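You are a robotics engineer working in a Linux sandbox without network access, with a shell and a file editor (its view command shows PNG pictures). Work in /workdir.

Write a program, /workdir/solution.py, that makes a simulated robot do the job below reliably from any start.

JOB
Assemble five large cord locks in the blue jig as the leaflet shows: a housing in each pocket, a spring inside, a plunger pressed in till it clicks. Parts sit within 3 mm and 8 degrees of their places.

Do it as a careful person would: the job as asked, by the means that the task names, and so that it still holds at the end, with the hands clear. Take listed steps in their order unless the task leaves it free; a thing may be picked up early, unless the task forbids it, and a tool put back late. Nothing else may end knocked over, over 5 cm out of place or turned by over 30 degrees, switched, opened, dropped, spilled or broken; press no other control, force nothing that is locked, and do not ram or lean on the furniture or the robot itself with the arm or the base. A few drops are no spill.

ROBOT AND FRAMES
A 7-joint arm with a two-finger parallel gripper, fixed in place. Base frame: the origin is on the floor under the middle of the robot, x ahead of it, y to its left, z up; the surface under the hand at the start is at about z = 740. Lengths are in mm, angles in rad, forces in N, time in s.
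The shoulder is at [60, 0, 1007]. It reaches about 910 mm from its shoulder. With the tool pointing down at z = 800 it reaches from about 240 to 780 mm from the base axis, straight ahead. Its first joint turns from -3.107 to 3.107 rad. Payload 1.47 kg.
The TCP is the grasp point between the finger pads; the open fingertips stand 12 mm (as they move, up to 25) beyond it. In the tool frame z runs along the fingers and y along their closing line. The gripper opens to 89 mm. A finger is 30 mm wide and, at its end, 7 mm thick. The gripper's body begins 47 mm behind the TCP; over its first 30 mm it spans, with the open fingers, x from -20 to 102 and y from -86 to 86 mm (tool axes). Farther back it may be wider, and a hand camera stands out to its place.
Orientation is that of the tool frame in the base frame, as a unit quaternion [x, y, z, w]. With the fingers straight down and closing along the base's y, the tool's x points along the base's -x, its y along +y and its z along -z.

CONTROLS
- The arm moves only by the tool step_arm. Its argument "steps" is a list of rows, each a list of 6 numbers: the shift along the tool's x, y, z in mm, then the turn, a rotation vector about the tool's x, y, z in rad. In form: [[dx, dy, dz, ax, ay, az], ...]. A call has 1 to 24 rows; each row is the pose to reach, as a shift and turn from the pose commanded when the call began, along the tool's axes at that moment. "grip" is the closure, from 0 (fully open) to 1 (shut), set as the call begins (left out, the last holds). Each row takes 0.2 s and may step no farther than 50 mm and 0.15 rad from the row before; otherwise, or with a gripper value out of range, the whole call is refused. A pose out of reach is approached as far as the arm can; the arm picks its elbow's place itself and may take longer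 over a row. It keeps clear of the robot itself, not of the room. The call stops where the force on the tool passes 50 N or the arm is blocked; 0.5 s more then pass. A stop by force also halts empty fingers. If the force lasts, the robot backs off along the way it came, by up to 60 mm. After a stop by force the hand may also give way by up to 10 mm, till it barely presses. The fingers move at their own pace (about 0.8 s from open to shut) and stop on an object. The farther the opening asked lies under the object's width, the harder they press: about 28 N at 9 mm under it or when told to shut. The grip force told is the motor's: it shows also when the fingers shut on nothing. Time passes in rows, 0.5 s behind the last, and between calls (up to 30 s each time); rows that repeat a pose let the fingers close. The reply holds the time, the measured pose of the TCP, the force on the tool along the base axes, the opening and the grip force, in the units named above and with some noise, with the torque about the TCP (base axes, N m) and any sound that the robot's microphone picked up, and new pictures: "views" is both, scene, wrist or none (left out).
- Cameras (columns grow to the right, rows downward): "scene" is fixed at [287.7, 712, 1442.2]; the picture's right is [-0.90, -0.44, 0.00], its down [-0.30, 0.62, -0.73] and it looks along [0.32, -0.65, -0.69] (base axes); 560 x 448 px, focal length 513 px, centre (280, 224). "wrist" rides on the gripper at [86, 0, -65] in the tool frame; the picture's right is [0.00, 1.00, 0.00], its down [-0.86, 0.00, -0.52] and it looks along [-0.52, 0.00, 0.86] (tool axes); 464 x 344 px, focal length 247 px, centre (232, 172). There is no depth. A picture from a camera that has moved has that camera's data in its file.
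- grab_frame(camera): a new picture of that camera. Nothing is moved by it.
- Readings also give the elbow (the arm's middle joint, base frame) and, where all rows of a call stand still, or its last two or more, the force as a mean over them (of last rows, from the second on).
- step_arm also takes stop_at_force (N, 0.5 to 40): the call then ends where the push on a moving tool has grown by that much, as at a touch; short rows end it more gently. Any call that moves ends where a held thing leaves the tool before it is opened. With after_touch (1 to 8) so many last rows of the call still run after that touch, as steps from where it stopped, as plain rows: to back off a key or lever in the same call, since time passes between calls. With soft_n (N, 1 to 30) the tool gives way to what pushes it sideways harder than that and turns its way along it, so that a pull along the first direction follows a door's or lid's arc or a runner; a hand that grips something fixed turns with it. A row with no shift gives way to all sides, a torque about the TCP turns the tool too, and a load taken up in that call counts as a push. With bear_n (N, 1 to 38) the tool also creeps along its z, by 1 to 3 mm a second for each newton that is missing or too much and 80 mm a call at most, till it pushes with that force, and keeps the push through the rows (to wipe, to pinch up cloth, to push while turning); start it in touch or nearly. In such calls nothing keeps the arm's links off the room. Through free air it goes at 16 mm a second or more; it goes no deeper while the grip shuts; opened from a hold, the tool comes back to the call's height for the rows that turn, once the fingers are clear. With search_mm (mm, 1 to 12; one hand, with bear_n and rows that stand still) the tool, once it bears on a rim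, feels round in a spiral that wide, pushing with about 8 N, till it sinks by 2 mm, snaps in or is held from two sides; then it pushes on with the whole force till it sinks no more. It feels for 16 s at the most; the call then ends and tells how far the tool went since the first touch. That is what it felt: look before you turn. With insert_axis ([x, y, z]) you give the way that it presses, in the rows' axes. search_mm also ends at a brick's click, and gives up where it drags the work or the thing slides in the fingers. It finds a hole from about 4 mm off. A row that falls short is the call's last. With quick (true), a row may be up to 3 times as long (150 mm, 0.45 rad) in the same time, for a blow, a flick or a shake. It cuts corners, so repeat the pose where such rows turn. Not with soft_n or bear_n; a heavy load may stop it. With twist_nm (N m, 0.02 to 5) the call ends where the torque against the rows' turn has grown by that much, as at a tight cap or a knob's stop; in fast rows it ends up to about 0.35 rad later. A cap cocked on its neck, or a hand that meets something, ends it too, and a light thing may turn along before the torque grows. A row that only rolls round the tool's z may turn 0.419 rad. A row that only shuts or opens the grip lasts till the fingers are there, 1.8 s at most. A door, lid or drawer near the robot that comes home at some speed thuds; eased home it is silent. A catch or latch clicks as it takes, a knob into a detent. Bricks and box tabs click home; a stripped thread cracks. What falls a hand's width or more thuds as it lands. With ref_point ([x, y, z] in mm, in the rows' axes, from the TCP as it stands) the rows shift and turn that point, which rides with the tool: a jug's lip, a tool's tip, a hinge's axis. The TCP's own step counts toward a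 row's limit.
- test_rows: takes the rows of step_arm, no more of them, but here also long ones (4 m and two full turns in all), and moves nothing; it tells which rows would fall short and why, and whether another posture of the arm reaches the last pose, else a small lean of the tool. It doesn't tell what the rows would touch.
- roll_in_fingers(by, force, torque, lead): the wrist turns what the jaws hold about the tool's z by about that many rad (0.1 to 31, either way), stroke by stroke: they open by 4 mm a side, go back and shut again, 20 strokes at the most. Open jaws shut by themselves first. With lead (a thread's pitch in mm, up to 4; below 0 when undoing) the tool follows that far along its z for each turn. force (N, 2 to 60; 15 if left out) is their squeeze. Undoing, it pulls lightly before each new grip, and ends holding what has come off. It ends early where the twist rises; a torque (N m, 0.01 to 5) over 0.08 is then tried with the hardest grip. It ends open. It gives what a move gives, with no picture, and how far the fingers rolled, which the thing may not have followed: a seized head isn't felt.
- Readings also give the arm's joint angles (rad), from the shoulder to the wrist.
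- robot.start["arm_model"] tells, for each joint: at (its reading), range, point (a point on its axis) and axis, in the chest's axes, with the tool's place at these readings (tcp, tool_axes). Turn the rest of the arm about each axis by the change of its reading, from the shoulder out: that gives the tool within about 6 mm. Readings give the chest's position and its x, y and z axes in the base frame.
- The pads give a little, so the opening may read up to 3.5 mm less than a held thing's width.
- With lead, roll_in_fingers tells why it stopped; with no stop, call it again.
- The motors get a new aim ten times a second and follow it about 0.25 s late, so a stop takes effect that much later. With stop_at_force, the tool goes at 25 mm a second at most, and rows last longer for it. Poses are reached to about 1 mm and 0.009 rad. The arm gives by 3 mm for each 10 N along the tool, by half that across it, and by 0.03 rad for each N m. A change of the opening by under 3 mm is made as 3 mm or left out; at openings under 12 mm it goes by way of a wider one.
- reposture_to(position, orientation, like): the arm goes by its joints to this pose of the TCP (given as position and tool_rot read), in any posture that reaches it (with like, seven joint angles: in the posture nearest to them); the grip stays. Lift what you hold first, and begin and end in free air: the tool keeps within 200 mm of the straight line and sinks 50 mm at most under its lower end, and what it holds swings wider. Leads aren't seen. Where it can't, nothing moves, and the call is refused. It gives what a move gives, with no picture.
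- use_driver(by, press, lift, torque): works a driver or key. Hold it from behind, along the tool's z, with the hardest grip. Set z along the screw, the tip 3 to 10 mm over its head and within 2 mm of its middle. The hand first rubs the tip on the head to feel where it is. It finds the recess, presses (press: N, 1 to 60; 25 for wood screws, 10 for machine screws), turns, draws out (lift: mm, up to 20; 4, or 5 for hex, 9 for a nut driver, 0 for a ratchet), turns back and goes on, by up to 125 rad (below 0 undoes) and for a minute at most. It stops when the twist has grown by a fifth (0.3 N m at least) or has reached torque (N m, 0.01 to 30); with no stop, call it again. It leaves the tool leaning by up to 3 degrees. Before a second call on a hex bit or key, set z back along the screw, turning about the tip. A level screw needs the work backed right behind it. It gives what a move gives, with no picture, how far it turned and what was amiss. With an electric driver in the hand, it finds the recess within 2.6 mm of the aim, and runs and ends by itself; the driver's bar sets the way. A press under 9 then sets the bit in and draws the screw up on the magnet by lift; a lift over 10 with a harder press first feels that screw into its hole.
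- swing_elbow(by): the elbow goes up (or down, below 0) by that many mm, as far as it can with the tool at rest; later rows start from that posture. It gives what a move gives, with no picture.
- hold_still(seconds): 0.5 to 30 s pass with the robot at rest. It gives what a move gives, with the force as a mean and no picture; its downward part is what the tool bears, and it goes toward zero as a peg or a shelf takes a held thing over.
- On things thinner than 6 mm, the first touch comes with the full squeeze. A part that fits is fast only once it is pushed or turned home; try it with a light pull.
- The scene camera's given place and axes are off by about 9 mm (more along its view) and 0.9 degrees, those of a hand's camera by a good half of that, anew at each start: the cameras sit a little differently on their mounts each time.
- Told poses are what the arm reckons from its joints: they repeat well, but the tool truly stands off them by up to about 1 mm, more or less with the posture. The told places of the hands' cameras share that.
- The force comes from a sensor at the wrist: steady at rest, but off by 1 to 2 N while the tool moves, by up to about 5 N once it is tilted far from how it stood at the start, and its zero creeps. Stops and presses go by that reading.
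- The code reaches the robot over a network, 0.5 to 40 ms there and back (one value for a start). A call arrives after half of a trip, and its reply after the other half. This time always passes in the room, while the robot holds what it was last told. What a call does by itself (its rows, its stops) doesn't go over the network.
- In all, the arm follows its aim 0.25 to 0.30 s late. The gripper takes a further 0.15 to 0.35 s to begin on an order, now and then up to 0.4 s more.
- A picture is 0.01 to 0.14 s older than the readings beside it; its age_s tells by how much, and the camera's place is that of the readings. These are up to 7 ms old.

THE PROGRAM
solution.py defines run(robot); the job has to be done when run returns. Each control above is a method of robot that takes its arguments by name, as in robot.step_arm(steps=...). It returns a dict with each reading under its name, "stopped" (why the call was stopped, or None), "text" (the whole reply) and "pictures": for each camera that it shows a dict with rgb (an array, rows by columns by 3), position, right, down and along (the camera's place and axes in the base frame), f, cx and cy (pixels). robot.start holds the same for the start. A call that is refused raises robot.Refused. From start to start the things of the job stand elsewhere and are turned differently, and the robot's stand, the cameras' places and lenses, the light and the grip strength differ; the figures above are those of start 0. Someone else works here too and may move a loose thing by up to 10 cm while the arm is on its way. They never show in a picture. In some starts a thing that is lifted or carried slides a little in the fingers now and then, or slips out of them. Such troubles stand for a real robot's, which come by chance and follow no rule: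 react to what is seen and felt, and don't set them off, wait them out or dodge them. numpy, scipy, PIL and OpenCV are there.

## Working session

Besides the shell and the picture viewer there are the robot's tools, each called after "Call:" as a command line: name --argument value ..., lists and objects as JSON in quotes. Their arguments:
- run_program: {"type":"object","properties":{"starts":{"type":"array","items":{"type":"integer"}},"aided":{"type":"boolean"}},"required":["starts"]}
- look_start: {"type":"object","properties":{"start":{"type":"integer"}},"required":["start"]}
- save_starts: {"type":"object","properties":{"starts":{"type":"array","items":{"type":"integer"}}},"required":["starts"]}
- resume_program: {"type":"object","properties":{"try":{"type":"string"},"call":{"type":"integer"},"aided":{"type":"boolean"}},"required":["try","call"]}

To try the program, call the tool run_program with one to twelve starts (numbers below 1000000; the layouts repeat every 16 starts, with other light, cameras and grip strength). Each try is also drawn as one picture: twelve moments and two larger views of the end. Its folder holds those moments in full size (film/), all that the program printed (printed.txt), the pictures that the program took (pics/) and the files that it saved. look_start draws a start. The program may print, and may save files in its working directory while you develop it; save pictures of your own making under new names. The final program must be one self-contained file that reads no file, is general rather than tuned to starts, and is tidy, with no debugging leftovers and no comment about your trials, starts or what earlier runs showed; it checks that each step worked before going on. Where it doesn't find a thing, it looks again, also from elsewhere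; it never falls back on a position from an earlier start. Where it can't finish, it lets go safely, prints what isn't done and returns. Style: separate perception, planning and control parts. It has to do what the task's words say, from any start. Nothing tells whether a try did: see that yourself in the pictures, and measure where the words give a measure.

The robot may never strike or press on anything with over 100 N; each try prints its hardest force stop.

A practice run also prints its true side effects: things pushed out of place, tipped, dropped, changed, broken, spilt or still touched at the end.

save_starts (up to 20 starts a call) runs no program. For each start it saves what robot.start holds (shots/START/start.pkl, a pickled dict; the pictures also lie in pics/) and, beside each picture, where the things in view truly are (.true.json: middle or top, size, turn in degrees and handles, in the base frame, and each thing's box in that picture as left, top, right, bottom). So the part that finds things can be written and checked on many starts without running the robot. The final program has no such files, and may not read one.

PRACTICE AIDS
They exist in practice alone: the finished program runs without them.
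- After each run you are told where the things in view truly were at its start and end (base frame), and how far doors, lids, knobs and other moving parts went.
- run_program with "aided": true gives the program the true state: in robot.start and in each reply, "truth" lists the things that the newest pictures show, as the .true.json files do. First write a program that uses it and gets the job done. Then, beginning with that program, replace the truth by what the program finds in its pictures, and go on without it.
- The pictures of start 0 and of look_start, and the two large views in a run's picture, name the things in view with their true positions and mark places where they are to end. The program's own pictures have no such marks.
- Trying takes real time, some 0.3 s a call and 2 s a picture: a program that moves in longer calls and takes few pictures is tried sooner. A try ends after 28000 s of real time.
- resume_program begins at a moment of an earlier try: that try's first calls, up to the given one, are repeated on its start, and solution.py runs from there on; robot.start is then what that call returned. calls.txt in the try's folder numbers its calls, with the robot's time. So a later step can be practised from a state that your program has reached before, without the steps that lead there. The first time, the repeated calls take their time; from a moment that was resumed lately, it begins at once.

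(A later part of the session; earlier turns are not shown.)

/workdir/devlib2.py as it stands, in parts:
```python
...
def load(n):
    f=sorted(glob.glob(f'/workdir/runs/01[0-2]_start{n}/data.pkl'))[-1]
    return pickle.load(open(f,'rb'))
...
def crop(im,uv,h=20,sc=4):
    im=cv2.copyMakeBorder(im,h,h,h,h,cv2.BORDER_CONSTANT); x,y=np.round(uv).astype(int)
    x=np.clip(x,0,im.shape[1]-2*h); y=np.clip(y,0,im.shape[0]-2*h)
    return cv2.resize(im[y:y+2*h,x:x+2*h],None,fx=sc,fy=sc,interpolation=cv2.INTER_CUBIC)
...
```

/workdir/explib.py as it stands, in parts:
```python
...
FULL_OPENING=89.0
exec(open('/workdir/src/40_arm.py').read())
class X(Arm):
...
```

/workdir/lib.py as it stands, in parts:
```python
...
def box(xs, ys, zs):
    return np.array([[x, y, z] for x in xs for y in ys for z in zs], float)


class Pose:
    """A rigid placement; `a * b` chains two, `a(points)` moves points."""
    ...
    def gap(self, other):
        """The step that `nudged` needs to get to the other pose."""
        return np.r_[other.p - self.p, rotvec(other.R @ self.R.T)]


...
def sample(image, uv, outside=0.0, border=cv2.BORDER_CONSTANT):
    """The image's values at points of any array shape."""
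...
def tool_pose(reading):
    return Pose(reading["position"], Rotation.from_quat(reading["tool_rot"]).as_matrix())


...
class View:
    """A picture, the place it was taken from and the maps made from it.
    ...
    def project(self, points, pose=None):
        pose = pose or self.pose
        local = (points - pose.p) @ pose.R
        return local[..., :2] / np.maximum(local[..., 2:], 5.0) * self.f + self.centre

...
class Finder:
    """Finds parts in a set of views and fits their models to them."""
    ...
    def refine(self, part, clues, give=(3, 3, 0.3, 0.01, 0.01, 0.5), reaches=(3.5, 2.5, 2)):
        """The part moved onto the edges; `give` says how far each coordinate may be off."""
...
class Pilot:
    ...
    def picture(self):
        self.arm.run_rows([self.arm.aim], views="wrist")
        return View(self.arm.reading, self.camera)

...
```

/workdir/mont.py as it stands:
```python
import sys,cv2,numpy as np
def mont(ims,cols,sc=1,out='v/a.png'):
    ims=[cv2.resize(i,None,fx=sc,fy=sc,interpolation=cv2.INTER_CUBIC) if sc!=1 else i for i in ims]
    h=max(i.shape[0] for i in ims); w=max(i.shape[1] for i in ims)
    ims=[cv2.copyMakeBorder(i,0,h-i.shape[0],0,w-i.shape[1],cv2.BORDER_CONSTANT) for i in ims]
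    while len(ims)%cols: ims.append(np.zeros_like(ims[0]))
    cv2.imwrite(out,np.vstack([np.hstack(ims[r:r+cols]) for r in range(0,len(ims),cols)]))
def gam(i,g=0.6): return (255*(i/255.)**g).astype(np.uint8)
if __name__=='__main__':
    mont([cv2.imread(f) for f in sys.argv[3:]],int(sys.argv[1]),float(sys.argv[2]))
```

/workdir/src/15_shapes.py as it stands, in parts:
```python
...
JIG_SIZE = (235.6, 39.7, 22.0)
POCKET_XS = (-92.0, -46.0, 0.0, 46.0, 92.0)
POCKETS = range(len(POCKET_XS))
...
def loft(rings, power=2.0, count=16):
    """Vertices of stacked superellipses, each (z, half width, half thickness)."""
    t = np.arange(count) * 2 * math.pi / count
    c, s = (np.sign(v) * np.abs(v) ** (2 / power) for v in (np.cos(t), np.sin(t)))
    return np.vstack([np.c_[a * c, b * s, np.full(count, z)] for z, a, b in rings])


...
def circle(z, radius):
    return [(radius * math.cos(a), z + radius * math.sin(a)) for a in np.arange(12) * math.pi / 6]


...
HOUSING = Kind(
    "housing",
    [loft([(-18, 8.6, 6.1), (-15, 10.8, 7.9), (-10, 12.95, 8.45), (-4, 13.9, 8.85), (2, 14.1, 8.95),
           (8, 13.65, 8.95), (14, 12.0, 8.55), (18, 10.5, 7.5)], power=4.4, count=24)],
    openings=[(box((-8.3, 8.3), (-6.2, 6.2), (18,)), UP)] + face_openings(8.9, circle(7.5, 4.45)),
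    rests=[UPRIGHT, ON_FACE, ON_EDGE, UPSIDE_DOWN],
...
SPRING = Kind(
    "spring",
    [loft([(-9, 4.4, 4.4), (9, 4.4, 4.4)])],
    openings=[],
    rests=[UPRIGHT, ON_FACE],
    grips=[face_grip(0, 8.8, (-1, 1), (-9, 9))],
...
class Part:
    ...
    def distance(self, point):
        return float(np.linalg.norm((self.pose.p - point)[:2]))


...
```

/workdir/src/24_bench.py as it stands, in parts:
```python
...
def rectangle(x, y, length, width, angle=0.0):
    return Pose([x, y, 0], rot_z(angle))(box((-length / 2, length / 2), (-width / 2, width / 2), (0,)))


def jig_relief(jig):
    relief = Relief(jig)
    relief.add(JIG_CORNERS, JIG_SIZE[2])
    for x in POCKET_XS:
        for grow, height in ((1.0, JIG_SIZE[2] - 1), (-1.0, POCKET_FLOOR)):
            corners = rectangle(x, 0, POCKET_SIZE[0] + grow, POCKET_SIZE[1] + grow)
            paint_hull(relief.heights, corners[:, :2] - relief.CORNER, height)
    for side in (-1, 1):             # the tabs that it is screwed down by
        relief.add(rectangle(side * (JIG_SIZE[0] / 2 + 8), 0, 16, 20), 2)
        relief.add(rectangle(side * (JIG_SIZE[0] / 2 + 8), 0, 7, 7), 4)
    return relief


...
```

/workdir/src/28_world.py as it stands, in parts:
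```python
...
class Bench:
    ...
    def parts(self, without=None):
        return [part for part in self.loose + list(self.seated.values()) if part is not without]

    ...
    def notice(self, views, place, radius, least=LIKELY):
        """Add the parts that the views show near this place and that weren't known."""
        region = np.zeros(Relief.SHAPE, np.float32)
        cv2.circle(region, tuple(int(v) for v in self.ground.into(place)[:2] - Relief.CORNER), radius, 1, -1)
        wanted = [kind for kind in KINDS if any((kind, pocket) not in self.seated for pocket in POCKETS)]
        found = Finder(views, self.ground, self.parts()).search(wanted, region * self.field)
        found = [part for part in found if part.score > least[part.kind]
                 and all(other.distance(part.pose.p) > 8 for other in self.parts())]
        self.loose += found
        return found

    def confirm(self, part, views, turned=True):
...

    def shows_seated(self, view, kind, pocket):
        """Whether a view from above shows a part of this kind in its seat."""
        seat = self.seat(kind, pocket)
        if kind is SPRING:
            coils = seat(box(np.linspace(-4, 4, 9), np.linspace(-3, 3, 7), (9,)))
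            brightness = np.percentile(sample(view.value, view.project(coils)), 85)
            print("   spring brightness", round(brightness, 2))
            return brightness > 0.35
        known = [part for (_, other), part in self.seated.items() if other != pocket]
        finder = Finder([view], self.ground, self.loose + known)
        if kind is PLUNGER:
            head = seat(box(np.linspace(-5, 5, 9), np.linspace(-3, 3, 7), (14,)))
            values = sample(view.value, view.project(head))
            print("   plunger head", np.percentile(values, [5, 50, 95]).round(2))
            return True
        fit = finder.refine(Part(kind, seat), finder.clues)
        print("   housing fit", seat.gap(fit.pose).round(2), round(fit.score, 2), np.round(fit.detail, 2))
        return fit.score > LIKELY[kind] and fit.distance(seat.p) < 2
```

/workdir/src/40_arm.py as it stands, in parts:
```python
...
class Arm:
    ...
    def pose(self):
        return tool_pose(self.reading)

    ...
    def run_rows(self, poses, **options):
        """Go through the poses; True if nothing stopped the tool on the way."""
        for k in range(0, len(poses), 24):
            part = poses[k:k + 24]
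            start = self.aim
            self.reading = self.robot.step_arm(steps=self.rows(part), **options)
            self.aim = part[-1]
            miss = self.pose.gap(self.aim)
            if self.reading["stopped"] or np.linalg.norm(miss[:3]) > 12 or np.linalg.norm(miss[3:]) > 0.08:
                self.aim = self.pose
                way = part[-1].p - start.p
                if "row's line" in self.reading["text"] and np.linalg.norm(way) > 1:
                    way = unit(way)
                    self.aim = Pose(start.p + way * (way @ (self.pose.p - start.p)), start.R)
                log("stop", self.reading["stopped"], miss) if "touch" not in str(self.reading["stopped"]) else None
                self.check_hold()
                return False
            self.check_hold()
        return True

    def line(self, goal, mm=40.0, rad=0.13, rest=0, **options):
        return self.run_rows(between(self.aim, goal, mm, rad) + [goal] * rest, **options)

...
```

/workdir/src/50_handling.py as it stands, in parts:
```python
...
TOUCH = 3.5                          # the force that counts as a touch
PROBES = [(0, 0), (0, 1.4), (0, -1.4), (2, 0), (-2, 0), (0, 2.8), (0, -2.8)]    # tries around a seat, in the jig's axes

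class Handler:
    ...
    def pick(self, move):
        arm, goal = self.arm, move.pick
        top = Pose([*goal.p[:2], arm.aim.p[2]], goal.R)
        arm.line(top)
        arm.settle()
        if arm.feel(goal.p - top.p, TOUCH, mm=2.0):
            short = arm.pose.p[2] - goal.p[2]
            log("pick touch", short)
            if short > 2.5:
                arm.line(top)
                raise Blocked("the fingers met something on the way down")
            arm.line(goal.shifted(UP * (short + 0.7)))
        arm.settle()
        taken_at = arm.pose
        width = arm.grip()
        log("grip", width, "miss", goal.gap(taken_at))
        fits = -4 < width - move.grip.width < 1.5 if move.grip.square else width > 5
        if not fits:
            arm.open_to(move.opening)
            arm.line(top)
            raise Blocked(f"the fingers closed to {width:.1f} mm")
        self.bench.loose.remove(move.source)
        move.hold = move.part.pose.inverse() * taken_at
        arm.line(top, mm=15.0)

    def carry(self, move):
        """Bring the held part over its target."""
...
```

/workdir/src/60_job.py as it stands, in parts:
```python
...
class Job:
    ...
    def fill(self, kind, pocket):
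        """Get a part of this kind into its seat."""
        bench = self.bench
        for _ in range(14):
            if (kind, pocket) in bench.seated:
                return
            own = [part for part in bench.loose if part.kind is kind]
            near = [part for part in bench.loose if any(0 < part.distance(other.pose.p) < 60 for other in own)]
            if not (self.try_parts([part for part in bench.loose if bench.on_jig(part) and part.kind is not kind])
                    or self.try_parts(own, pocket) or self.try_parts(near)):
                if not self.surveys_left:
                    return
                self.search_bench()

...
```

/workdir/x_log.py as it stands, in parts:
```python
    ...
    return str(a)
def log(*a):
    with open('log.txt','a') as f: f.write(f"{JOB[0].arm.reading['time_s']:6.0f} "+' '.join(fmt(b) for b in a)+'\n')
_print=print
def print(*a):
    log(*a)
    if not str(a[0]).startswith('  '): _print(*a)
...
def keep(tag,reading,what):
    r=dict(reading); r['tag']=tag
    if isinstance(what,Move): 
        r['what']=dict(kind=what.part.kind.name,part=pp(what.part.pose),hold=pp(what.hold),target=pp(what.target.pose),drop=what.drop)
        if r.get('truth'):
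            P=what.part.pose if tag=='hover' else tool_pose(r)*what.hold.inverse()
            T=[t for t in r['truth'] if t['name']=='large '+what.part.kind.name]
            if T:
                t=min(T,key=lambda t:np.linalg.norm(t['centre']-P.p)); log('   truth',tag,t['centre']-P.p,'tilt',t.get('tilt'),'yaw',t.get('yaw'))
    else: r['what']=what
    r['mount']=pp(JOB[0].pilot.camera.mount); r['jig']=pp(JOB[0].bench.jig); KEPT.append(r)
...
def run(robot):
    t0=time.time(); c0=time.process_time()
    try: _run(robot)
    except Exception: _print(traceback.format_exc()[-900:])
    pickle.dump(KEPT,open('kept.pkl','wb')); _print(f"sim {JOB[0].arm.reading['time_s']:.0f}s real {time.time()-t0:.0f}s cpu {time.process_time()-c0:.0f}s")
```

View /workdir/runs/013_start0/film.png

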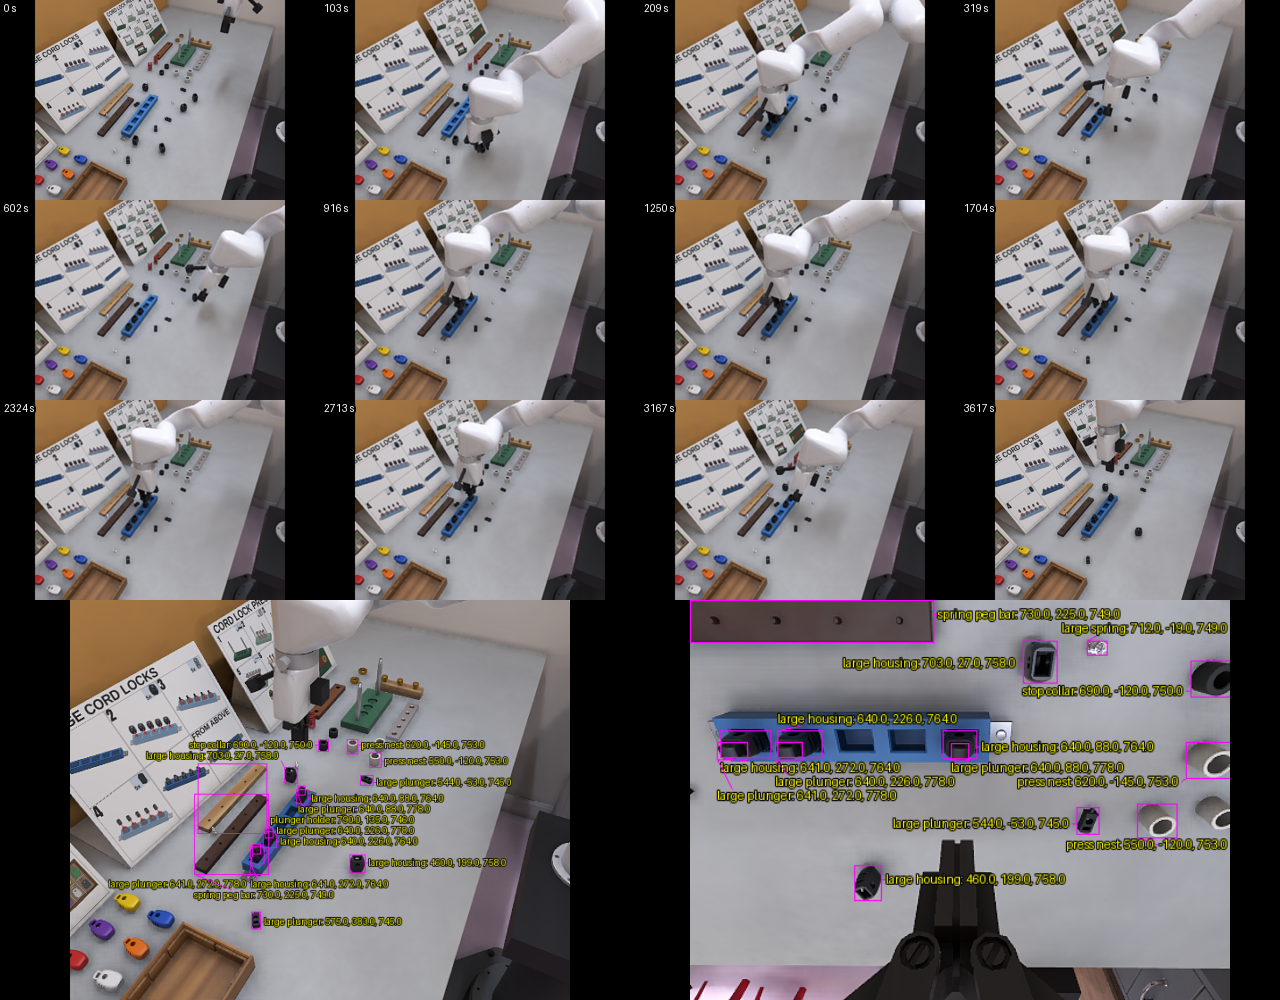

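```bash
cd /workdir && cat > t_kept.py <<'E'
from devlib2 import *
from mont import mont,gam
import sys
K=pickle.load(open(sys.argv[1]+'/kept.pkl','rb'))
print(len(K), K[0].keys())
seen={}
for i,r in enumerate(K):
    w=r['what']; k=(r['tag'], w['kind'] if isinstance(w,dict) else w[0])
    seen.setdefault(k,[]).append(i)
print(seen)
print(K[0]['truth'][0])
E
python3 t_kept.py runs/013_start0
```

```text
114 dict_keys(['stopped', 'text', 'time_s', 'position', 'tool_rot', 'force', 'mean force', 'torque', 'opening', 'grasp_force', 'joint angles', 'elbow', "joints allow a turn about the tool's z of", 'chest position', 'chest axes', 'truth', 'pictures', 'tag', 'what', 'mount', 'jig'])
{('hover', 'housing'): [0, 3, 6, 9, 12, 15, 18, 21, 23, 25, 27, 29, 31, 33, 35, 37, 39, 41, 43, 46, 48, 50, 52, 54, 56, 58, 60, 62, 64, 66, 68, 70, 72, 75, 77, 79, 81, 83, 86, 88, 90, 93], ('hand', 'housing'): [1, 4, 7, 10, 13, 16, 19, 22, 24, 26, 28, 30, 32, 34, 36, 38, 40, 42, 44, 47, 49, 51, 53, 55, 57, 59, 61, 63, 65, 67, 69, 71, 73, 76, 78, 80, 82, 84, 87, 89, 91], ('seat', 'housing'): [2, 5, 8, 11, 14, 17, 20, 45, 74, 85, 92], ('hover', 'spring'): [94, 97, 100], ('hand', 'spring'): [95, 98, 101], ('seat', 'spring'): [96, 99, 102], ('hover', 'plunger'): [103, 104, 107, 110, 111], ('hand', 'plunger'): [105, 108, 112], ('seat', 'plunger'): [106, 109, 113]}
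{'name': 'large housing', 'centre': [492.0, 71.0, 758.0], 'size': [29.0, 18.0, 36.0], 'yaw': 52.0, 'tilt': 0, 'foot_top_z': [740.0, 776.0]}
```

```bash
cd /workdir && cat >> devlib2.py <<'E'
class Cam:
    def __init__(s,m): s.mount=Pose(*m)
def kview(r): return View(r,Cam(r['mount']))
E
cat > t_kept.py <<'E'
from devlib2 import *
from mont import mont,gam
import sys
K=pickle.load(open(sys.argv[1]+'/kept.pkl','rb'))
ims=[]
for i in map(int,sys.argv[2:]):
    r=K[i]; v=kview(r); im=gam(v.rgb[:,:,::-1].copy(),0.7)
    cv2.putText(im,f"{i} {r['tag']}",(5,15),0,0.5,(0,255,255)); ims.append(im)
mont(ims,3)
E
python3 t_kept.py runs/013_start0 1 95 105 2 96 106 108 112 113
```

```text
(no output)
```

View /workdir/v/a.png

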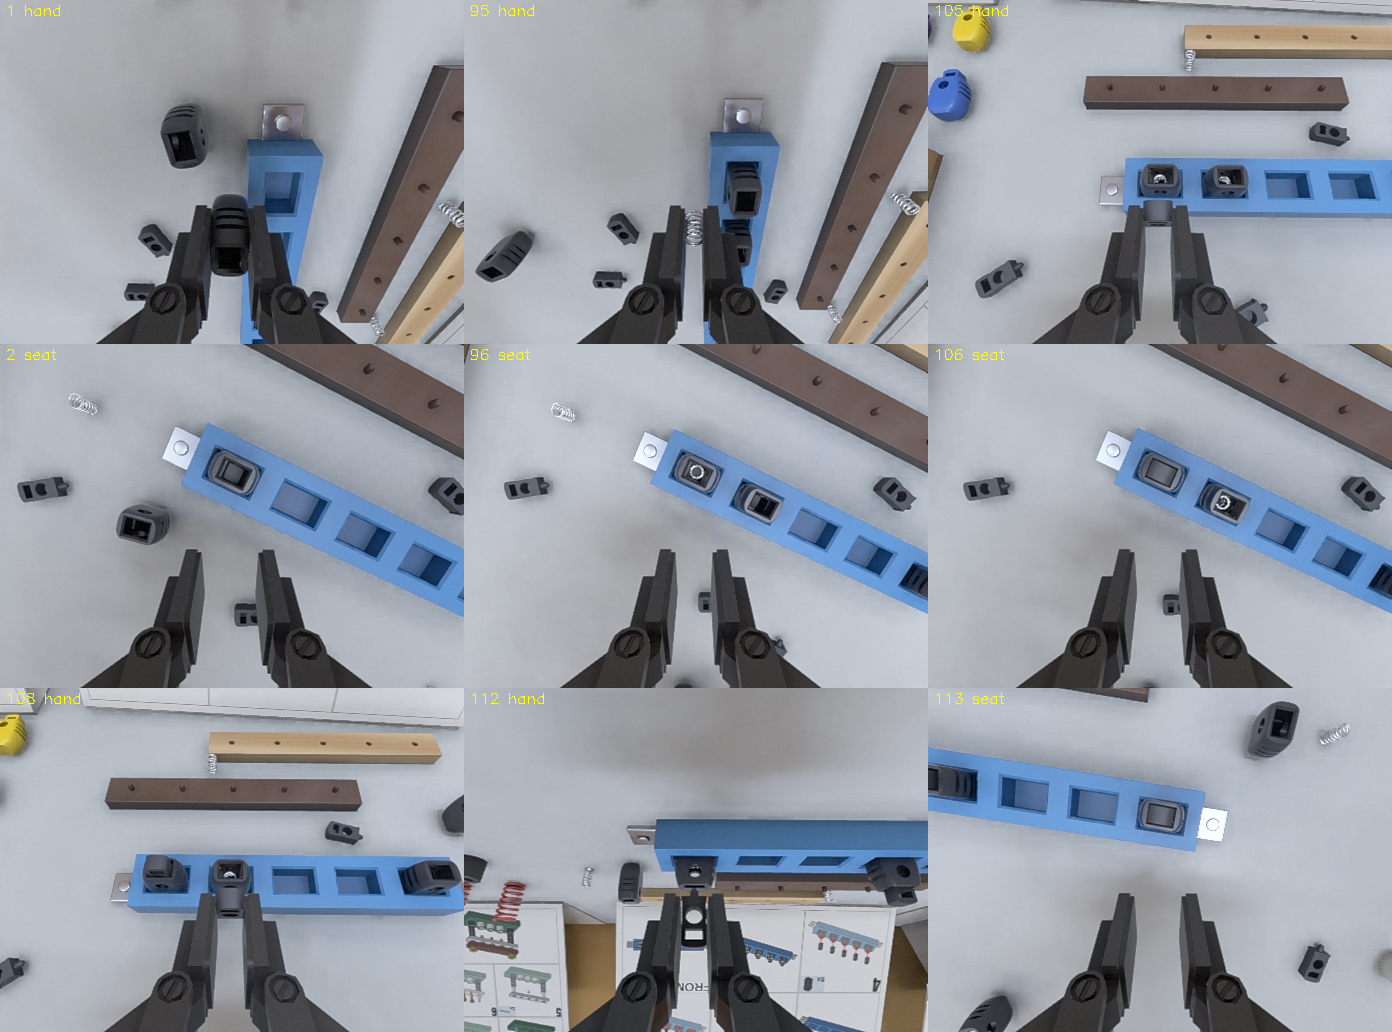

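```bash
cd /workdir && cat > t_tab.py <<'E'
from devlib2 import *
from mont import mont,gam
K=pickle.load(open('runs/013_start0/kept.pkl','rb'))
ims=[]
for i,side in ((2,-1),(113,1),(1,-1),(95,-1)):
    r=K[i]; v=kview(r); jig=Pose(*r['jig']); im=v.rgb[:,:,::-1].copy()
    c=v.project(jig([side*126,0,2])); im=crop(im,c,40,5)
    for p in jig(rectangle(side*(JIG_SIZE[0]/2+8),0,16,20)+(0,0,2)):
        uv=(v.project(p)-np.round(c)+40.5)*5-0.5; cv2.circle(im,tuple(np.round(uv).astype(int)),3,(0,0,255),-1)
    ims.append(im)
for i in (2,96,106,99,102,109,113,92):
    r=K[i]; v=kview(r); jig=Pose(*r['jig']); p=r['what'][1]
    ims.append(crop(gam(v.rgb[:,:,::-1].copy()),v.project(jig([POCKET_XS[p],0,35])),33,6))
mont(ims,4)
E
python3 t_tab.py
```

```text
(no output)
```

View /workdir/v/a.png

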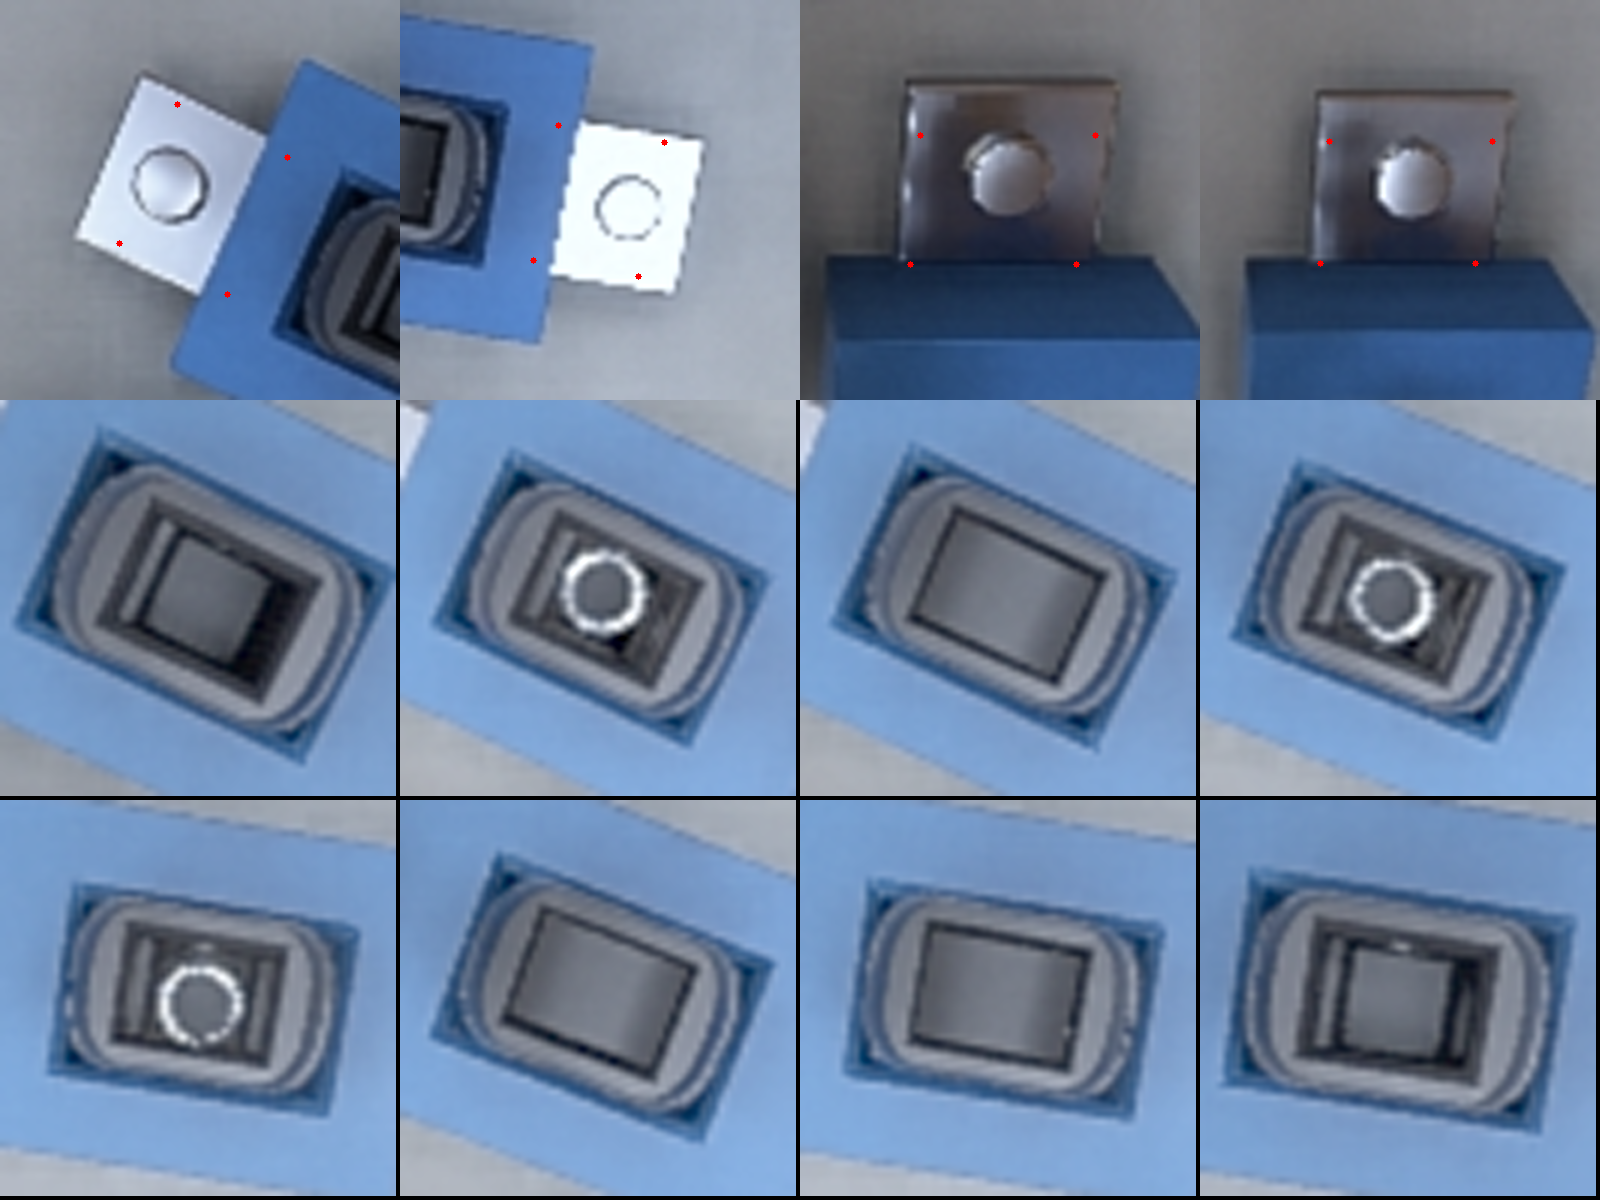

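```bash
cd /workdir && python3 - <<'E'
import re
def sub(f,a,b,n=1):
    s=open(f).read(); assert s.count(a)>=1,(f,a); open(f,'w').write(s.replace(a,b) if n==0 else s.replace(a,b,n))
sub('src/24_bench.py',"JIG_SIZE[0] / 2 + 8), 0, 16, 20), 2)","JIG_SIZE[0] / 2 + 11), 0, 22, 24), 2)")
sub('src/24_bench.py',"JIG_SIZE[0] / 2 + 8), 0, 7, 7), 4)","JIG_SIZE[0] / 2 + 11), 0, 8, 8), 4)")
s=open('src/28_world.py').read()
i=s.index('    def shows_seated')
s=s[:i]+'''    def shows_seated(self, view, kind, pocket):
        """Whether a view from straight above shows a part of this kind in its seat."""
        seat = self.seat(kind, pocket)
        if kind is HOUSING:
            finder = Finder([view], self.ground, self.parts())
            fit = finder.refine(Part(kind, seat), finder.clues)
            log("   housing fit", seat.gap(fit.pose), fit.score)
            return fit.score > 0.28 and fit.distance(seat.p) < 2.5
        shine, offset = spring_ring(view, self.seat(SPRING, pocket))
        head = sample(view.value, view.project(seat(box(np.linspace(-5, 5, 15), np.linspace(-2.8, 2.8, 9), (15,)))))
        log("   ring", shine, offset, "head", np.percentile(head, [3, 50, 97]))
        if kind is SPRING:
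            return shine > 0.15
        return shine < 0.15 and np.percentile(head, 3) > 0.45 * np.median(head)


def spring_ring(view, seat):
    """How far the brightest ring near a spring's seat outshines its middle, and how far it is off."""
    centres = box(np.arange(-3, 3.1, 0.3), np.arange(-1.8, 1.9, 0.3), (8,))
    around = loft([(0, 3.9, 3.9)], count=24)
    ring, middle = (sample(view.value, view.project(seat(centres[:, None] + k * around))) for k in (1, 0.3))
    shine = np.percentile(ring, 35, axis=1) - middle.mean(axis=1)
    return float(shine.max()), centres[shine.argmax(), :2]
'''
s=s.replace('''        self.loose += found
        return found
''','''        for part in found:
            pocket = min(POCKETS, key=lambda k: part.distance(self.seat(HOUSING, k).p))
            seat = self.seat(HOUSING, pocket)
            if part.kind is HOUSING and part.pose.R[2, 2] > 0.99 and np.linalg.norm(part.pose.p - seat.p) < 3:
                self.seated[HOUSING, pocket] = Part(HOUSING, seat, 1.0)
            else:
                self.loose.append(part)
        return found
''')
open('src/28_world.py','w').write(s)
sub('src/40_arm.py','''log("stop", self.reading["stopped"], miss) if "touch" not in str(self.reading["stopped"]) else None''','''log("stop", self.reading["stopped"], miss) if "as was asked" not in str(self.reading["stopped"]) else None''')
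sub('src/50_handling.py','''        arm.line(top, mm=15.0)
''','''        arm.line(top, mm=15.0)
        keep("lift", self.pilot.picture() and arm.reading, move)
''')
sub('src/50_handling.py',"PROBES = [(0, 0), (0, 1.4), (0, -1.4), (2, 0), (-2, 0), (0, 2.8), (0, -2.8)]","PROBES = [(0, 0), (0, 1.4), (0, -1.4), (2, 0), (-2, 0), (0, 2.8)]")
sub('src/60_job.py',"for _ in range(14):","for _ in range(8):")
sub('x_log.py','''def log(*a):
''','''class Cap(BaseException): pass
def log(*a):
    if JOB[0].arm.reading['time_s']>1700 and not JOB[1:]:
        JOB.append(1); raise Cap('time cap')
''')
sub('x_log.py',"except Exception:","except (Exception,Cap):")
sub('x_log.py',"log('   truth',tag,t['centre']-P.p,'tilt',t.get('tilt'),'yaw',t.get('yaw'))","log('   truth',tag,t['centre']-P.p,'tool',(t['centre']-P.p)@tool_pose(r).R,'tilt',t.get('tilt'),'yaw',t.get('yaw'),'exp',math.degrees(math.acos(min(1,P.R[2,2]))))")
E
./build.sh x_log.py; cat > t_kept2.py <<'E'
from devlib2 import *
K=pickle.load(open('runs/013_start0/kept.pkl','rb'))
for r in K:
    if r['tag']=='seat':
        v=kview(r); jig=Pose(*r['jig']); p=r['what'][1]; seat=jig*Pose([POCKET_XS[p],0,38.6])
        head = sample(v.value, v.project(seat(box(np.linspace(-5, 5, 15), np.linspace(-2.8, 2.8, 9), (15,)))))
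        print(r['what'],spring_ring(v,jig*Pose([POCKET_XS[p],0,18])),np.percentile(head,[3,50,97]))
E
python3 t_kept2.py
```

```text
('housing', 0) (-0.05383148789405823, array([-3. ,  0.3])) [0.04 0.41 0.51]
('housing', 1) (-0.08121004700660706, array([-0.6,  1.8])) [0.05 0.37 0.49]
('housing', 1) (-0.09107759594917297, array([-0.3,  1.5])) [0.04 0.36 0.49]
('housing', 1) (-0.07189023494720459, array([-0.6,  1.5])) [0.05 0.39 0.49]
('housing', 2) (-0.06977102160453796, array([-3. ,  0.9])) [0.04 0.39 0.51]
('housing', 2) (-0.09432664513587952, array([-3. ,  0.6])) [0.06 0.38 0.51]
('housing', 2) (-0.07166105508804321, array([-0.6, -1.5])) [0.04 0.4  0.53]
('housing', 3) (-0.045628756284713745, array([-3. ,  0.3])) [0.08 0.44 0.54]
('housing', 4) (-0.06566491723060608, array([-0.9,  1.8])) [0.11 0.42 0.52]
('housing', 4) (-0.07136398553848267, array([-0.3,  1.5])) [0.11 0.45 0.54]
('housing', 4) (-0.06901994347572327, array([-0. ,  1.5])) [0.08 0.44 0.52]
('spring', 0) (0.6825251579284668, array([-0. ,  0.9])) [0.17 0.44 1.44]
('spring', 1) (0.6636420488357544, array([-0.9,  0. ])) [0.16 0.44 1.39]
('spring', 4) (0.5864945650100708, array([-0.3, -0.6])) [0.2  0.45 1.21]
('plunger', 0) (-0.024798154830932617, array([-0.3,  1.5])) [0.38 0.55 0.63]
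('plunger', 1) (-0.022016823291778564, array([-0.9,  0.6])) [0.38 0.54 0.61]
('plunger', 4) (-0.019183337688446045, array([-1.5,  0.3])) [0.32 0.49 0.55]
```

Call:
run_program --starts '[1,2,3,4]' --aided true

```text
start 1: the program ran to its end; ended at 1298 s after 935 calls; force stops 0; side effects: none; picture: runs/014_start1/film.png
truly, at the start (base frame, mm): large housing middle [692.0, 400.0, 758.0], turned 21.0 degrees; large spring middle [784.0, 318.0, 749.0], turned 121.0 degrees; large housing middle [709.0, 101.0, 758.0], turned -69.0 degrees; large spring middle [500.0, 319.0, 749.0], turned -18.0 degrees; large housing middle [589.0, 35.0, 758.0], turned 156.0 degrees; large spring middle [722.0, 365.0, 749.0], turned -135.0 degrees; large housing middle [593.0, 153.0, 758.0], turned -81.0 degrees; large housing middle [452.0, 76.0, 758.0], turned 3.0 degrees; large spring middle [706.0, 309.0, 749.0], turned -11.0 degrees; large plunger middle [695.0, 184.0, 745.0], turned -21.0 degrees; large plunger middle [589.0, 313.0, 745.0], turned 57.0 degrees; large plunger middle [756.0, 82.0, 745.0], turned 146.0 degrees; large plunger middle [546.0, 199.0, 745.0], turned 39.0 degrees; large plunger middle [682.0, 337.0, 745.0], turned -155.0 degrees; press nest middle [550.0, -70.0, 753.0], turned -90.0 degrees; press nest middle [560.0, -130.0, 753.0], turned -90.0 degrees
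truly, at the end (base frame, mm): large housing middle [640.0, 322.0, 764.0], turned 90.0 degrees; large housing middle [640.0, 230.0, 764.0], turned 90.0 degrees; large housing middle [640.0, 184.0, 764.0], turned -90.0 degrees; large housing middle [640.0, 276.0, 764.0], turned -90.0 degrees; large housing middle [640.0, 138.0, 764.0], turned 90.0 degrees; large plunger middle [640.0, 230.0, 778.0], turned 90.0 degrees; large plunger middle [640.0, 276.0, 778.0], turned 90.0 degrees; large plunger middle [491.0, 140.0, 745.0], turned 64.0 degrees; large plunger middle [640.0, 322.0, 778.0], turned 92.0 degrees; large plunger middle [640.0, 184.0, 778.0], turned 93.0 degrees; press nest middle [550.0, -70.0, 753.0], turned -90.0 degrees; press nest middle [560.0, -130.0, 753.0], turned -90.0 degrees; press nest middle [620.0, -95.0, 753.0], turned -90.0 degrees; spring peg bar middle [744.0, 285.0, 749.0], turned -90.0 degrees; stop collar middle [690.0, -70.0, 750.0], turned -90.0 degrees; plunger holder middle [790.0, 185.0, 746.0], turned -90.0 degrees
plunger: no way there; looking again
plunger: no way there; looking again
plunger: no way there; looking again
plunger: no way there; looking again
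plunger: no way there; looking again
plunger: no way there; looking again
plunger: no way there; looking again
plunger: no way there; looking again
plunger: no way there; looking again
Not done: pocket 5 has no plunger.
4 of 5 cord locks are assembled.
sim 1298s real 1627s cpu 161s

start 2: the program ran to its end; ended at 1666 s after 1222 calls; force stops 0; side effects: none; picture: runs/014_start2/film.png
truly, at the start (base frame, mm): large housing middle [702.0, 372.0, 758.0], turned 96.0 degrees; large spring middle [481.0, 366.0, 749.0], turned 88.0 degrees; large housing middle [637.0, 3.0, 758.0], turned 73.0 degrees; large spring middle [709.0, -4.0, 749.0], turned 28.0 degrees; large housing middle [552.0, 180.0, 758.0], turned -32.0 degrees; large spring middle [638.0, -42.0, 749.0], turned 141.0 degrees; large housing middle [626.0, 143.0, 758.0], turned 165.0 degrees; large spring middle [758.0, 9.0, 749.0], turned 109.0 degrees; large housing middle [446.0, 143.0, 758.0], turned -75.0 degrees; large spring middle [569.0, 323.0, 749.0], turned -56.0 degrees; large plunger middle [488.0, 287.0, 745.0], turned 89.0 degrees; large plunger middle [532.0, 131.0, 745.0], turned 174.0 degrees; large plunger middle [689.0, 73.0, 745.0], turned 82.0 degrees; large plunger middle [751.0, 373.0, 745.0], turned 164.0 degrees; large plunger middle [633.0, 227.0, 745.0], turned -114.0 degrees; press nest middle [510.0, -180.0, 753.0], turned -90.0 degrees
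truly, at the end (base frame, mm): large housing middle [590.0, 88.0, 764.0], turned 90.0 degrees; large housing middle [590.0, 134.0, 764.0], turned 90.0 degrees; large housing middle [590.0, 226.0, 764.0], turned 91.0 degrees; large housing middle [590.0, 180.0, 764.0], turned -90.0 degrees; large housing middle [590.0, 272.0, 764.0], turned -90.0 degrees; large plunger middle [590.0, 226.0, 778.0], turned 92.0 degrees; large plunger middle [590.0, 272.0, 778.0], turned 92.0 degrees; large plunger middle [689.0, 73.0, 745.0], turned 82.0 degrees; large plunger middle [751.0, 373.0, 745.0], turned 164.0 degrees; large plunger middle [515.0, 149.0, 745.0], turned 24.0 degrees; spring peg bar middle [680.0, 225.0, 749.0], turned -90.0 degrees; press nest middle [500.0, -120.0, 753.0], turned -90.0 degrees; plunger holder middle [740.0, 135.0, 746.0], turned -90.0 degrees; press nest middle [570.0, -145.0, 753.0], turned -90.0 degrees; stop collar middle [640.0, -120.0, 750.0], turned -90.0 degrees; blue sample lock middle [675.0, 459.0, 749.0], turned -83.0 degrees
plunger: no way there; looking again
plunger: no way there; looking again
plunger: no way there; looking again
plunger: it is gone from its place; looking again
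plunger: no way there; looking again
plunger: no way there; looking again
plunger: no way there; looking again
plunger: no way there; looking again
plunger: no way there; looking again
plunger: no way there; looking again
plunger: no way there; looking again
plunger: no way there; looking again
plunger: no way there; looking again
plunger: no way there; looking again
plunger: no way there; looking again
plunger: no way there; looking again
plunger: no way there; looking again
plunger: no way there; looking again
plunger: no way there; looking again
plunger: no way there; looking again
plunger: no way there; looking again
plunger: no way there; looking again
plunger: no way there; looking again
plunger: no way there; looking again
plunger: no way there; looking again
Not done: pocket 3 has no plunger.
Not done: pocket 4 has no plunger.
Not done: pocket 5 has no plunger.
2 of 5 cord locks are assembled.
sim 1666s real 2192s cpu 247s

start 3: the program ran to its end; ended at 1643 s after 1065 calls; force stops 0; side effects: none; picture: runs/014_start3/film.png
truly, at the start (base frame, mm): large housing middle [457.0, 57.0, 758.0], turned 67.0 degrees; large spring middle [776.0, 212.0, 749.0], turned -66.0 degrees; large housing middle [689.0, 85.0, 758.0], turned -82.0 degrees; large spring middle [632.0, -126.0, 749.0], turned 89.0 degrees; large housing middle [673.0, 253.0, 758.0], turned 145.0 degrees; large spring middle [569.0, 56.0, 749.0], turned 2.0 degrees; large housing middle [393.0, 10.0, 758.0], turned -23.0 degrees; large spring middle [489.0, -81.0, 749.0], turned 97.0 degrees; large housing middle [606.0, 163.0, 758.0], turned -47.0 degrees; large spring middle [517.0, 205.0, 749.0], turned -6.0 degrees; large plunger middle [736.0, -156.0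, 745.0], turned 67.0 degrees; large plunger middle [495.0, 146.0, 745.0], turned -129.0 degrees; large plunger middle [707.0, -29.0, 745.0], turned -130.0 degrees; large plunger middle [695.0, -83.0, 745.0], turned 142.0 degrees; large plunger middle [574.0, -151.0, 745.0], turned -143.0 degrees; press nest middle [560.0, -280.0, 753.0], turned -90.0 degrees
truly, at the end (base frame, mm): large housing middle [640.0, 34.0, 764.0], turned 90.0 degrees; large housing middle [640.0, 80.0, 764.0], turned 89.0 degrees; large housing middle [640.0, 126.0, 764.0], turned -90.0 degrees; large housing middle [640.0, -12.0, 764.0], turned -90.0 degrees; large housing middle [640.0, 172.0, 764.0], turned 90.0 degrees; large plunger middle [736.0, -156.0, 745.0], turned 67.0 degrees; large plunger middle [640.0, 126.0, 778.0], turned 90.0 degrees; large plunger middle [640.0, 172.0, 778.0], turned 91.0 degrees; large plunger middle [640.0, -12.0, 778.0], turned 88.0 degrees; large plunger middle [574.0, -151.0, 745.0], turned -143.0 degrees; plunger holder middle [790.0, 35.0, 746.0], turned -90.0 degrees; spring peg bar middle [730.0, 125.0, 749.0], turned -90.0 degrees; stop collar middle [690.0, -220.0, 750.0], turned -90.0 degrees; press nest middle [550.0, -220.0, 753.0], turned -90.0 degrees; press nest middle [620.0, -245.0, 753.0], turned -90.0 degrees; return spring middle [760.0, -225.0, 762.0], turned -90.0 degrees
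housing: it slipped out of the fingers; looking again
spring: it slipped out of the fingers; looking again
plunger: no way there; looking again
plunger: no way there; looking again
plunger: no way there; looking again
plunger: no way there; looking again
plunger: no way there; looking again
plunger: no way there; looking again
plunger: no way there; looking again
plunger: no way there; looking again
plunger: no way there; looking again
plunger: no way there; looking again
plunger: it slipped out of the fingers; looking again
plunger: no way there; looking again
plunger: no way there; looking again
plunger: no way there; looking again
plunger: no way there; looking again
plunger: no way there; looking again
plunger: no way there; looking again
plunger: no way there; looking again
plunger: no way there; looking again
Not done: pocket 3 has no plunger.
Not done: pocket 4 has no plunger.
3 of 5 cord locks are assembled.
sim 1643s real 2126s cpu 295s

start 4: the program ran to its end; ended at 1069 s after 746 calls; force stops 0; side effects: none; picture: runs/014_start4/film.png
truly, at the start (base frame, mm): large housing middle [575.0, 372.0, 758.0], turned -19.0 degrees; large spring middle [540.0, 243.0, 749.0], turned -91.0 degrees; large housing middle [457.0, 230.0, 758.0], turned -34.0 degrees; large spring middle [757.0, 295.0, 749.0], turned 50.0 degrees; large housing middle [501.0, 138.0, 758.0], turned -114.0 degrees; large spring middle [775.0, 278.0, 744.0], turned 105.0 degrees; large housing middle [732.0, 127.0, 758.0], turned 0.0 degrees; large spring middle [538.0, 273.0, 749.0], turned -85.0 degrees; large housing middle [676.0, 142.0, 758.0], turned -38.0 degrees; large spring middle [593.0, 200.0, 749.0], turned 124.0 degrees; large plunger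 middle [505.0, 359.0, 745.0], turned 77.0 degrees; large plunger middle [504.0, 26.0, 745.0], turned 39.0 degrees; large plunger middle [588.0, 164.0, 745.0], turned -92.0 degrees; large plunger middle [826.0, 45.0, 745.0], turned 0.0 degrees; large plunger middle [804.0, 380.0, 745.0], turned -35.0 degrees; press nest middle [550.0, -70.0, 753.0], turned -90.0 degrees
truly, at the end (base frame, mm): large housing middle [640.0, 322.0, 764.0], turned 89.0 degrees; large housing middle [640.0, 276.0, 764.0], turned 90.0 degrees; large housing middle [641.0, 230.0, 764.0], turned -90.0 degrees; large housing middle [640.0, 184.0, 764.0], turned 90.0 degrees; large housing middle [640.0, 138.0, 764.0], turned 90.0 degrees; large plunger middle [640.0, 276.0, 778.0], turned 90.0 degrees; large plunger middle [640.0, 184.0, 778.0], turned 89.0 degrees; large plunger middle [640.0, 322.0, 778.0], turned 88.0 degrees; large plunger middle [640.0, 138.0, 778.0], turned 90.0 degrees; large plunger middle [641.0, 230.0, 778.0], turned 91.0 degrees; spring peg bar middle [730.0, 275.0, 749.0], turned -90.0 degrees; plunger holder middle [802.0, 216.0, 746.0], turned -88.0 degrees; stop collar middle [690.0, -70.0, 750.0], turned -90.0 degrees; press nest middle [550.0, -70.0, 753.0], turned -90.0 degrees; press nest middle [620.0, -95.0, 753.0], turned -90.0 degrees; return spring middle [760.0, -75.0, 762.0], turned -90.0 degrees
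housing: it is gone from its place; looking again
housing: it is gone from its place; looking again
plunger: no way there; looking again
5 of 5 cord locks are assembled.
sim 1069s real 1379s cpu 135s
```

```bash
cd /workdir; for s in 1 2 3 4; do echo "== $s"; grep -B3 "no way" runs/014_start$s/log.txt | grep -v "^--" | cut -c1-170 | head -12; done; ls -la --time-style=full-iso runs/014_start*/log.txt runs/014_start*/solution.py
```

```text
== 1
   834 refit [0.0,0.0,0.0,0.0,0.0,0.0] 0.84
   846 grip 13.60 miss [-0.19,0.36,-0.28,-0.0,0.0,-0.01]
   847    truth lift [0.04,1.02,-0.88] tool [0.15,-0.93,0.96] tilt 90 yaw 64.00 exp 89.98
   858 plunger: no way there; looking again
   974 refit [0.0,0.0,0.0,0.0,0.0,-0.0] 0.89
   979 grip 13.60 miss [0.0,-0.41,0.25,-0.0,0.0,0.0]
   980    truth lift [-0.38,0.83,-0.8] tool [-0.03,-0.58,1.06] tilt 90 yaw 64.00 exp 90.09
   991 plunger: no way there; looking again
  1011 refit [0.0,0.0,0.0,-0.0,0.0,0.0] 0.78
  1020 grip 13.60 miss [0.16,0.06,0.53,-0.0,0.0,0.0]
  1022    truth lift [-0.55,0.93,0.11] tool [-0.77,-0.58,0.51] tilt 90 yaw 63.00 exp 90.00
  1033 plunger: no way there; looking again
== 2
   626 refit [0.0,0.0,0.0,-0.0,-0.0,0.0] 0.90
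   632 grip 13.70 miss [0.2,-0.36,0.12,-0.0,0.0,0.0]
   634    truth lift [0.54,0.1,-0.23] tool [0.57,-0.1,-0.12] tilt 90 yaw 91.00 exp 89.93
   644 plunger: no way there; looking again
   720 refit [0.0,0.0,0.0,0.0,-0.0,0.0] 0.74
   725 grip 13.70 miss [-0.11,-0.11,-0.22,0.0,0.0,-0.0]
   726    truth lift [0.27,0.16,-0.09] tool [0.02,-0.31,0.1] tilt 90 yaw 23.00 exp 89.97
   737 plunger: no way there; looking again
   758 refit [0.0,0.0,0.0,-0.0,-0.0,-0.0] 0.77
   764 grip 13.70 miss [-0.19,-0.28,0.14,-0.0,0.0,0.0]
   765    truth lift [0.12,0.42,-0.72] tool [0.2,-0.28,0.76] tilt 90 yaw 24.00 exp 90.03
   776 plunger: no way there; looking again
== 3
   641 refit [0.0,0.0,0.0,0.0,-0.0,0.0] 0.82
   650 grip 13.70 miss [-0.08,-0.04,-0.49,-0.0,-0.0,0.0]
   652    truth lift [0.36,-0.43,-0.05] tool [0.35,0.11,0.42] tilt 90 yaw -129.00 exp 89.90
   660 plunger: no way there; looking again
   786 refit [0.0,0.0,0.0,0.0,0.0,-0.0] 0.89
   791 grip 13.70 miss [-0.03,0.26,-0.18,-0.0,-0.0,0.0]
   792    truth lift [0.11,-0.02,-1.1] tool [-0.88,-0.1,0.67] tilt 90 yaw -169.00 exp 90.00
   803 plunger: no way there; looking again
   829 refit [0.0,0.0,0.0,0.0,0.0,0.0] 0.89
   834 grip 13.70 miss [-0.02,-0.2,0.05,0.0,0.0,-0.0]
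   836    truth lift [0.52,-0.48,-0.54] tool [-0.11,-0.42,0.78] tilt 90 yaw -168.00 exp 90.02
   845 plunger: no way there; looking again
== 4
   758 refit [0.0,0.0,0.0,0.0,0.0,0.0] 0.80
   766 grip 13.60 miss [0.01,0.45,0.07,-0.0,0.0,0.0]
   768    truth lift [0.23,0.12,-0.42] tool [-0.14,0.12,0.46] tilt 90 yaw -35.00 exp 89.97
   780 plunger: no way there; looking again
-rw-r--r-- 1 agent agent 17751 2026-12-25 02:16:47.930479064 +0000 runs/014_start1/log.txt
-rw-r--r-- 1 agent agent 98851 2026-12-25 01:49:39.510249676 +0000 runs/014_start1/solution.py
-rw-r--r-- 1 agent agent 21734 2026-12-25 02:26:15.115603547 +0000 runs/014_start2/log.txt
-rw-r--r-- 1 agent agent 98851 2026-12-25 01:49:40.610670308 +0000 runs/014_start2/solution.py
-rw-r--r-- 1 agent agent 21405 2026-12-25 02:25:09.707160714 +0000 runs/014_start3/log.txt
-rw-r--r-- 1 agent agent 98851 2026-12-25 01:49:40.986645337 +0000 runs/014_start3/solution.py
-rw-r--r-- 1 agent agent 15344 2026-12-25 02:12:39.973804302 +0000 runs/014_start4/log.txt
-rw-r--r-- 1 agent agent 98851 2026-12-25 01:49:40.467750197 +0000 runs/014_start4/solution.py
```

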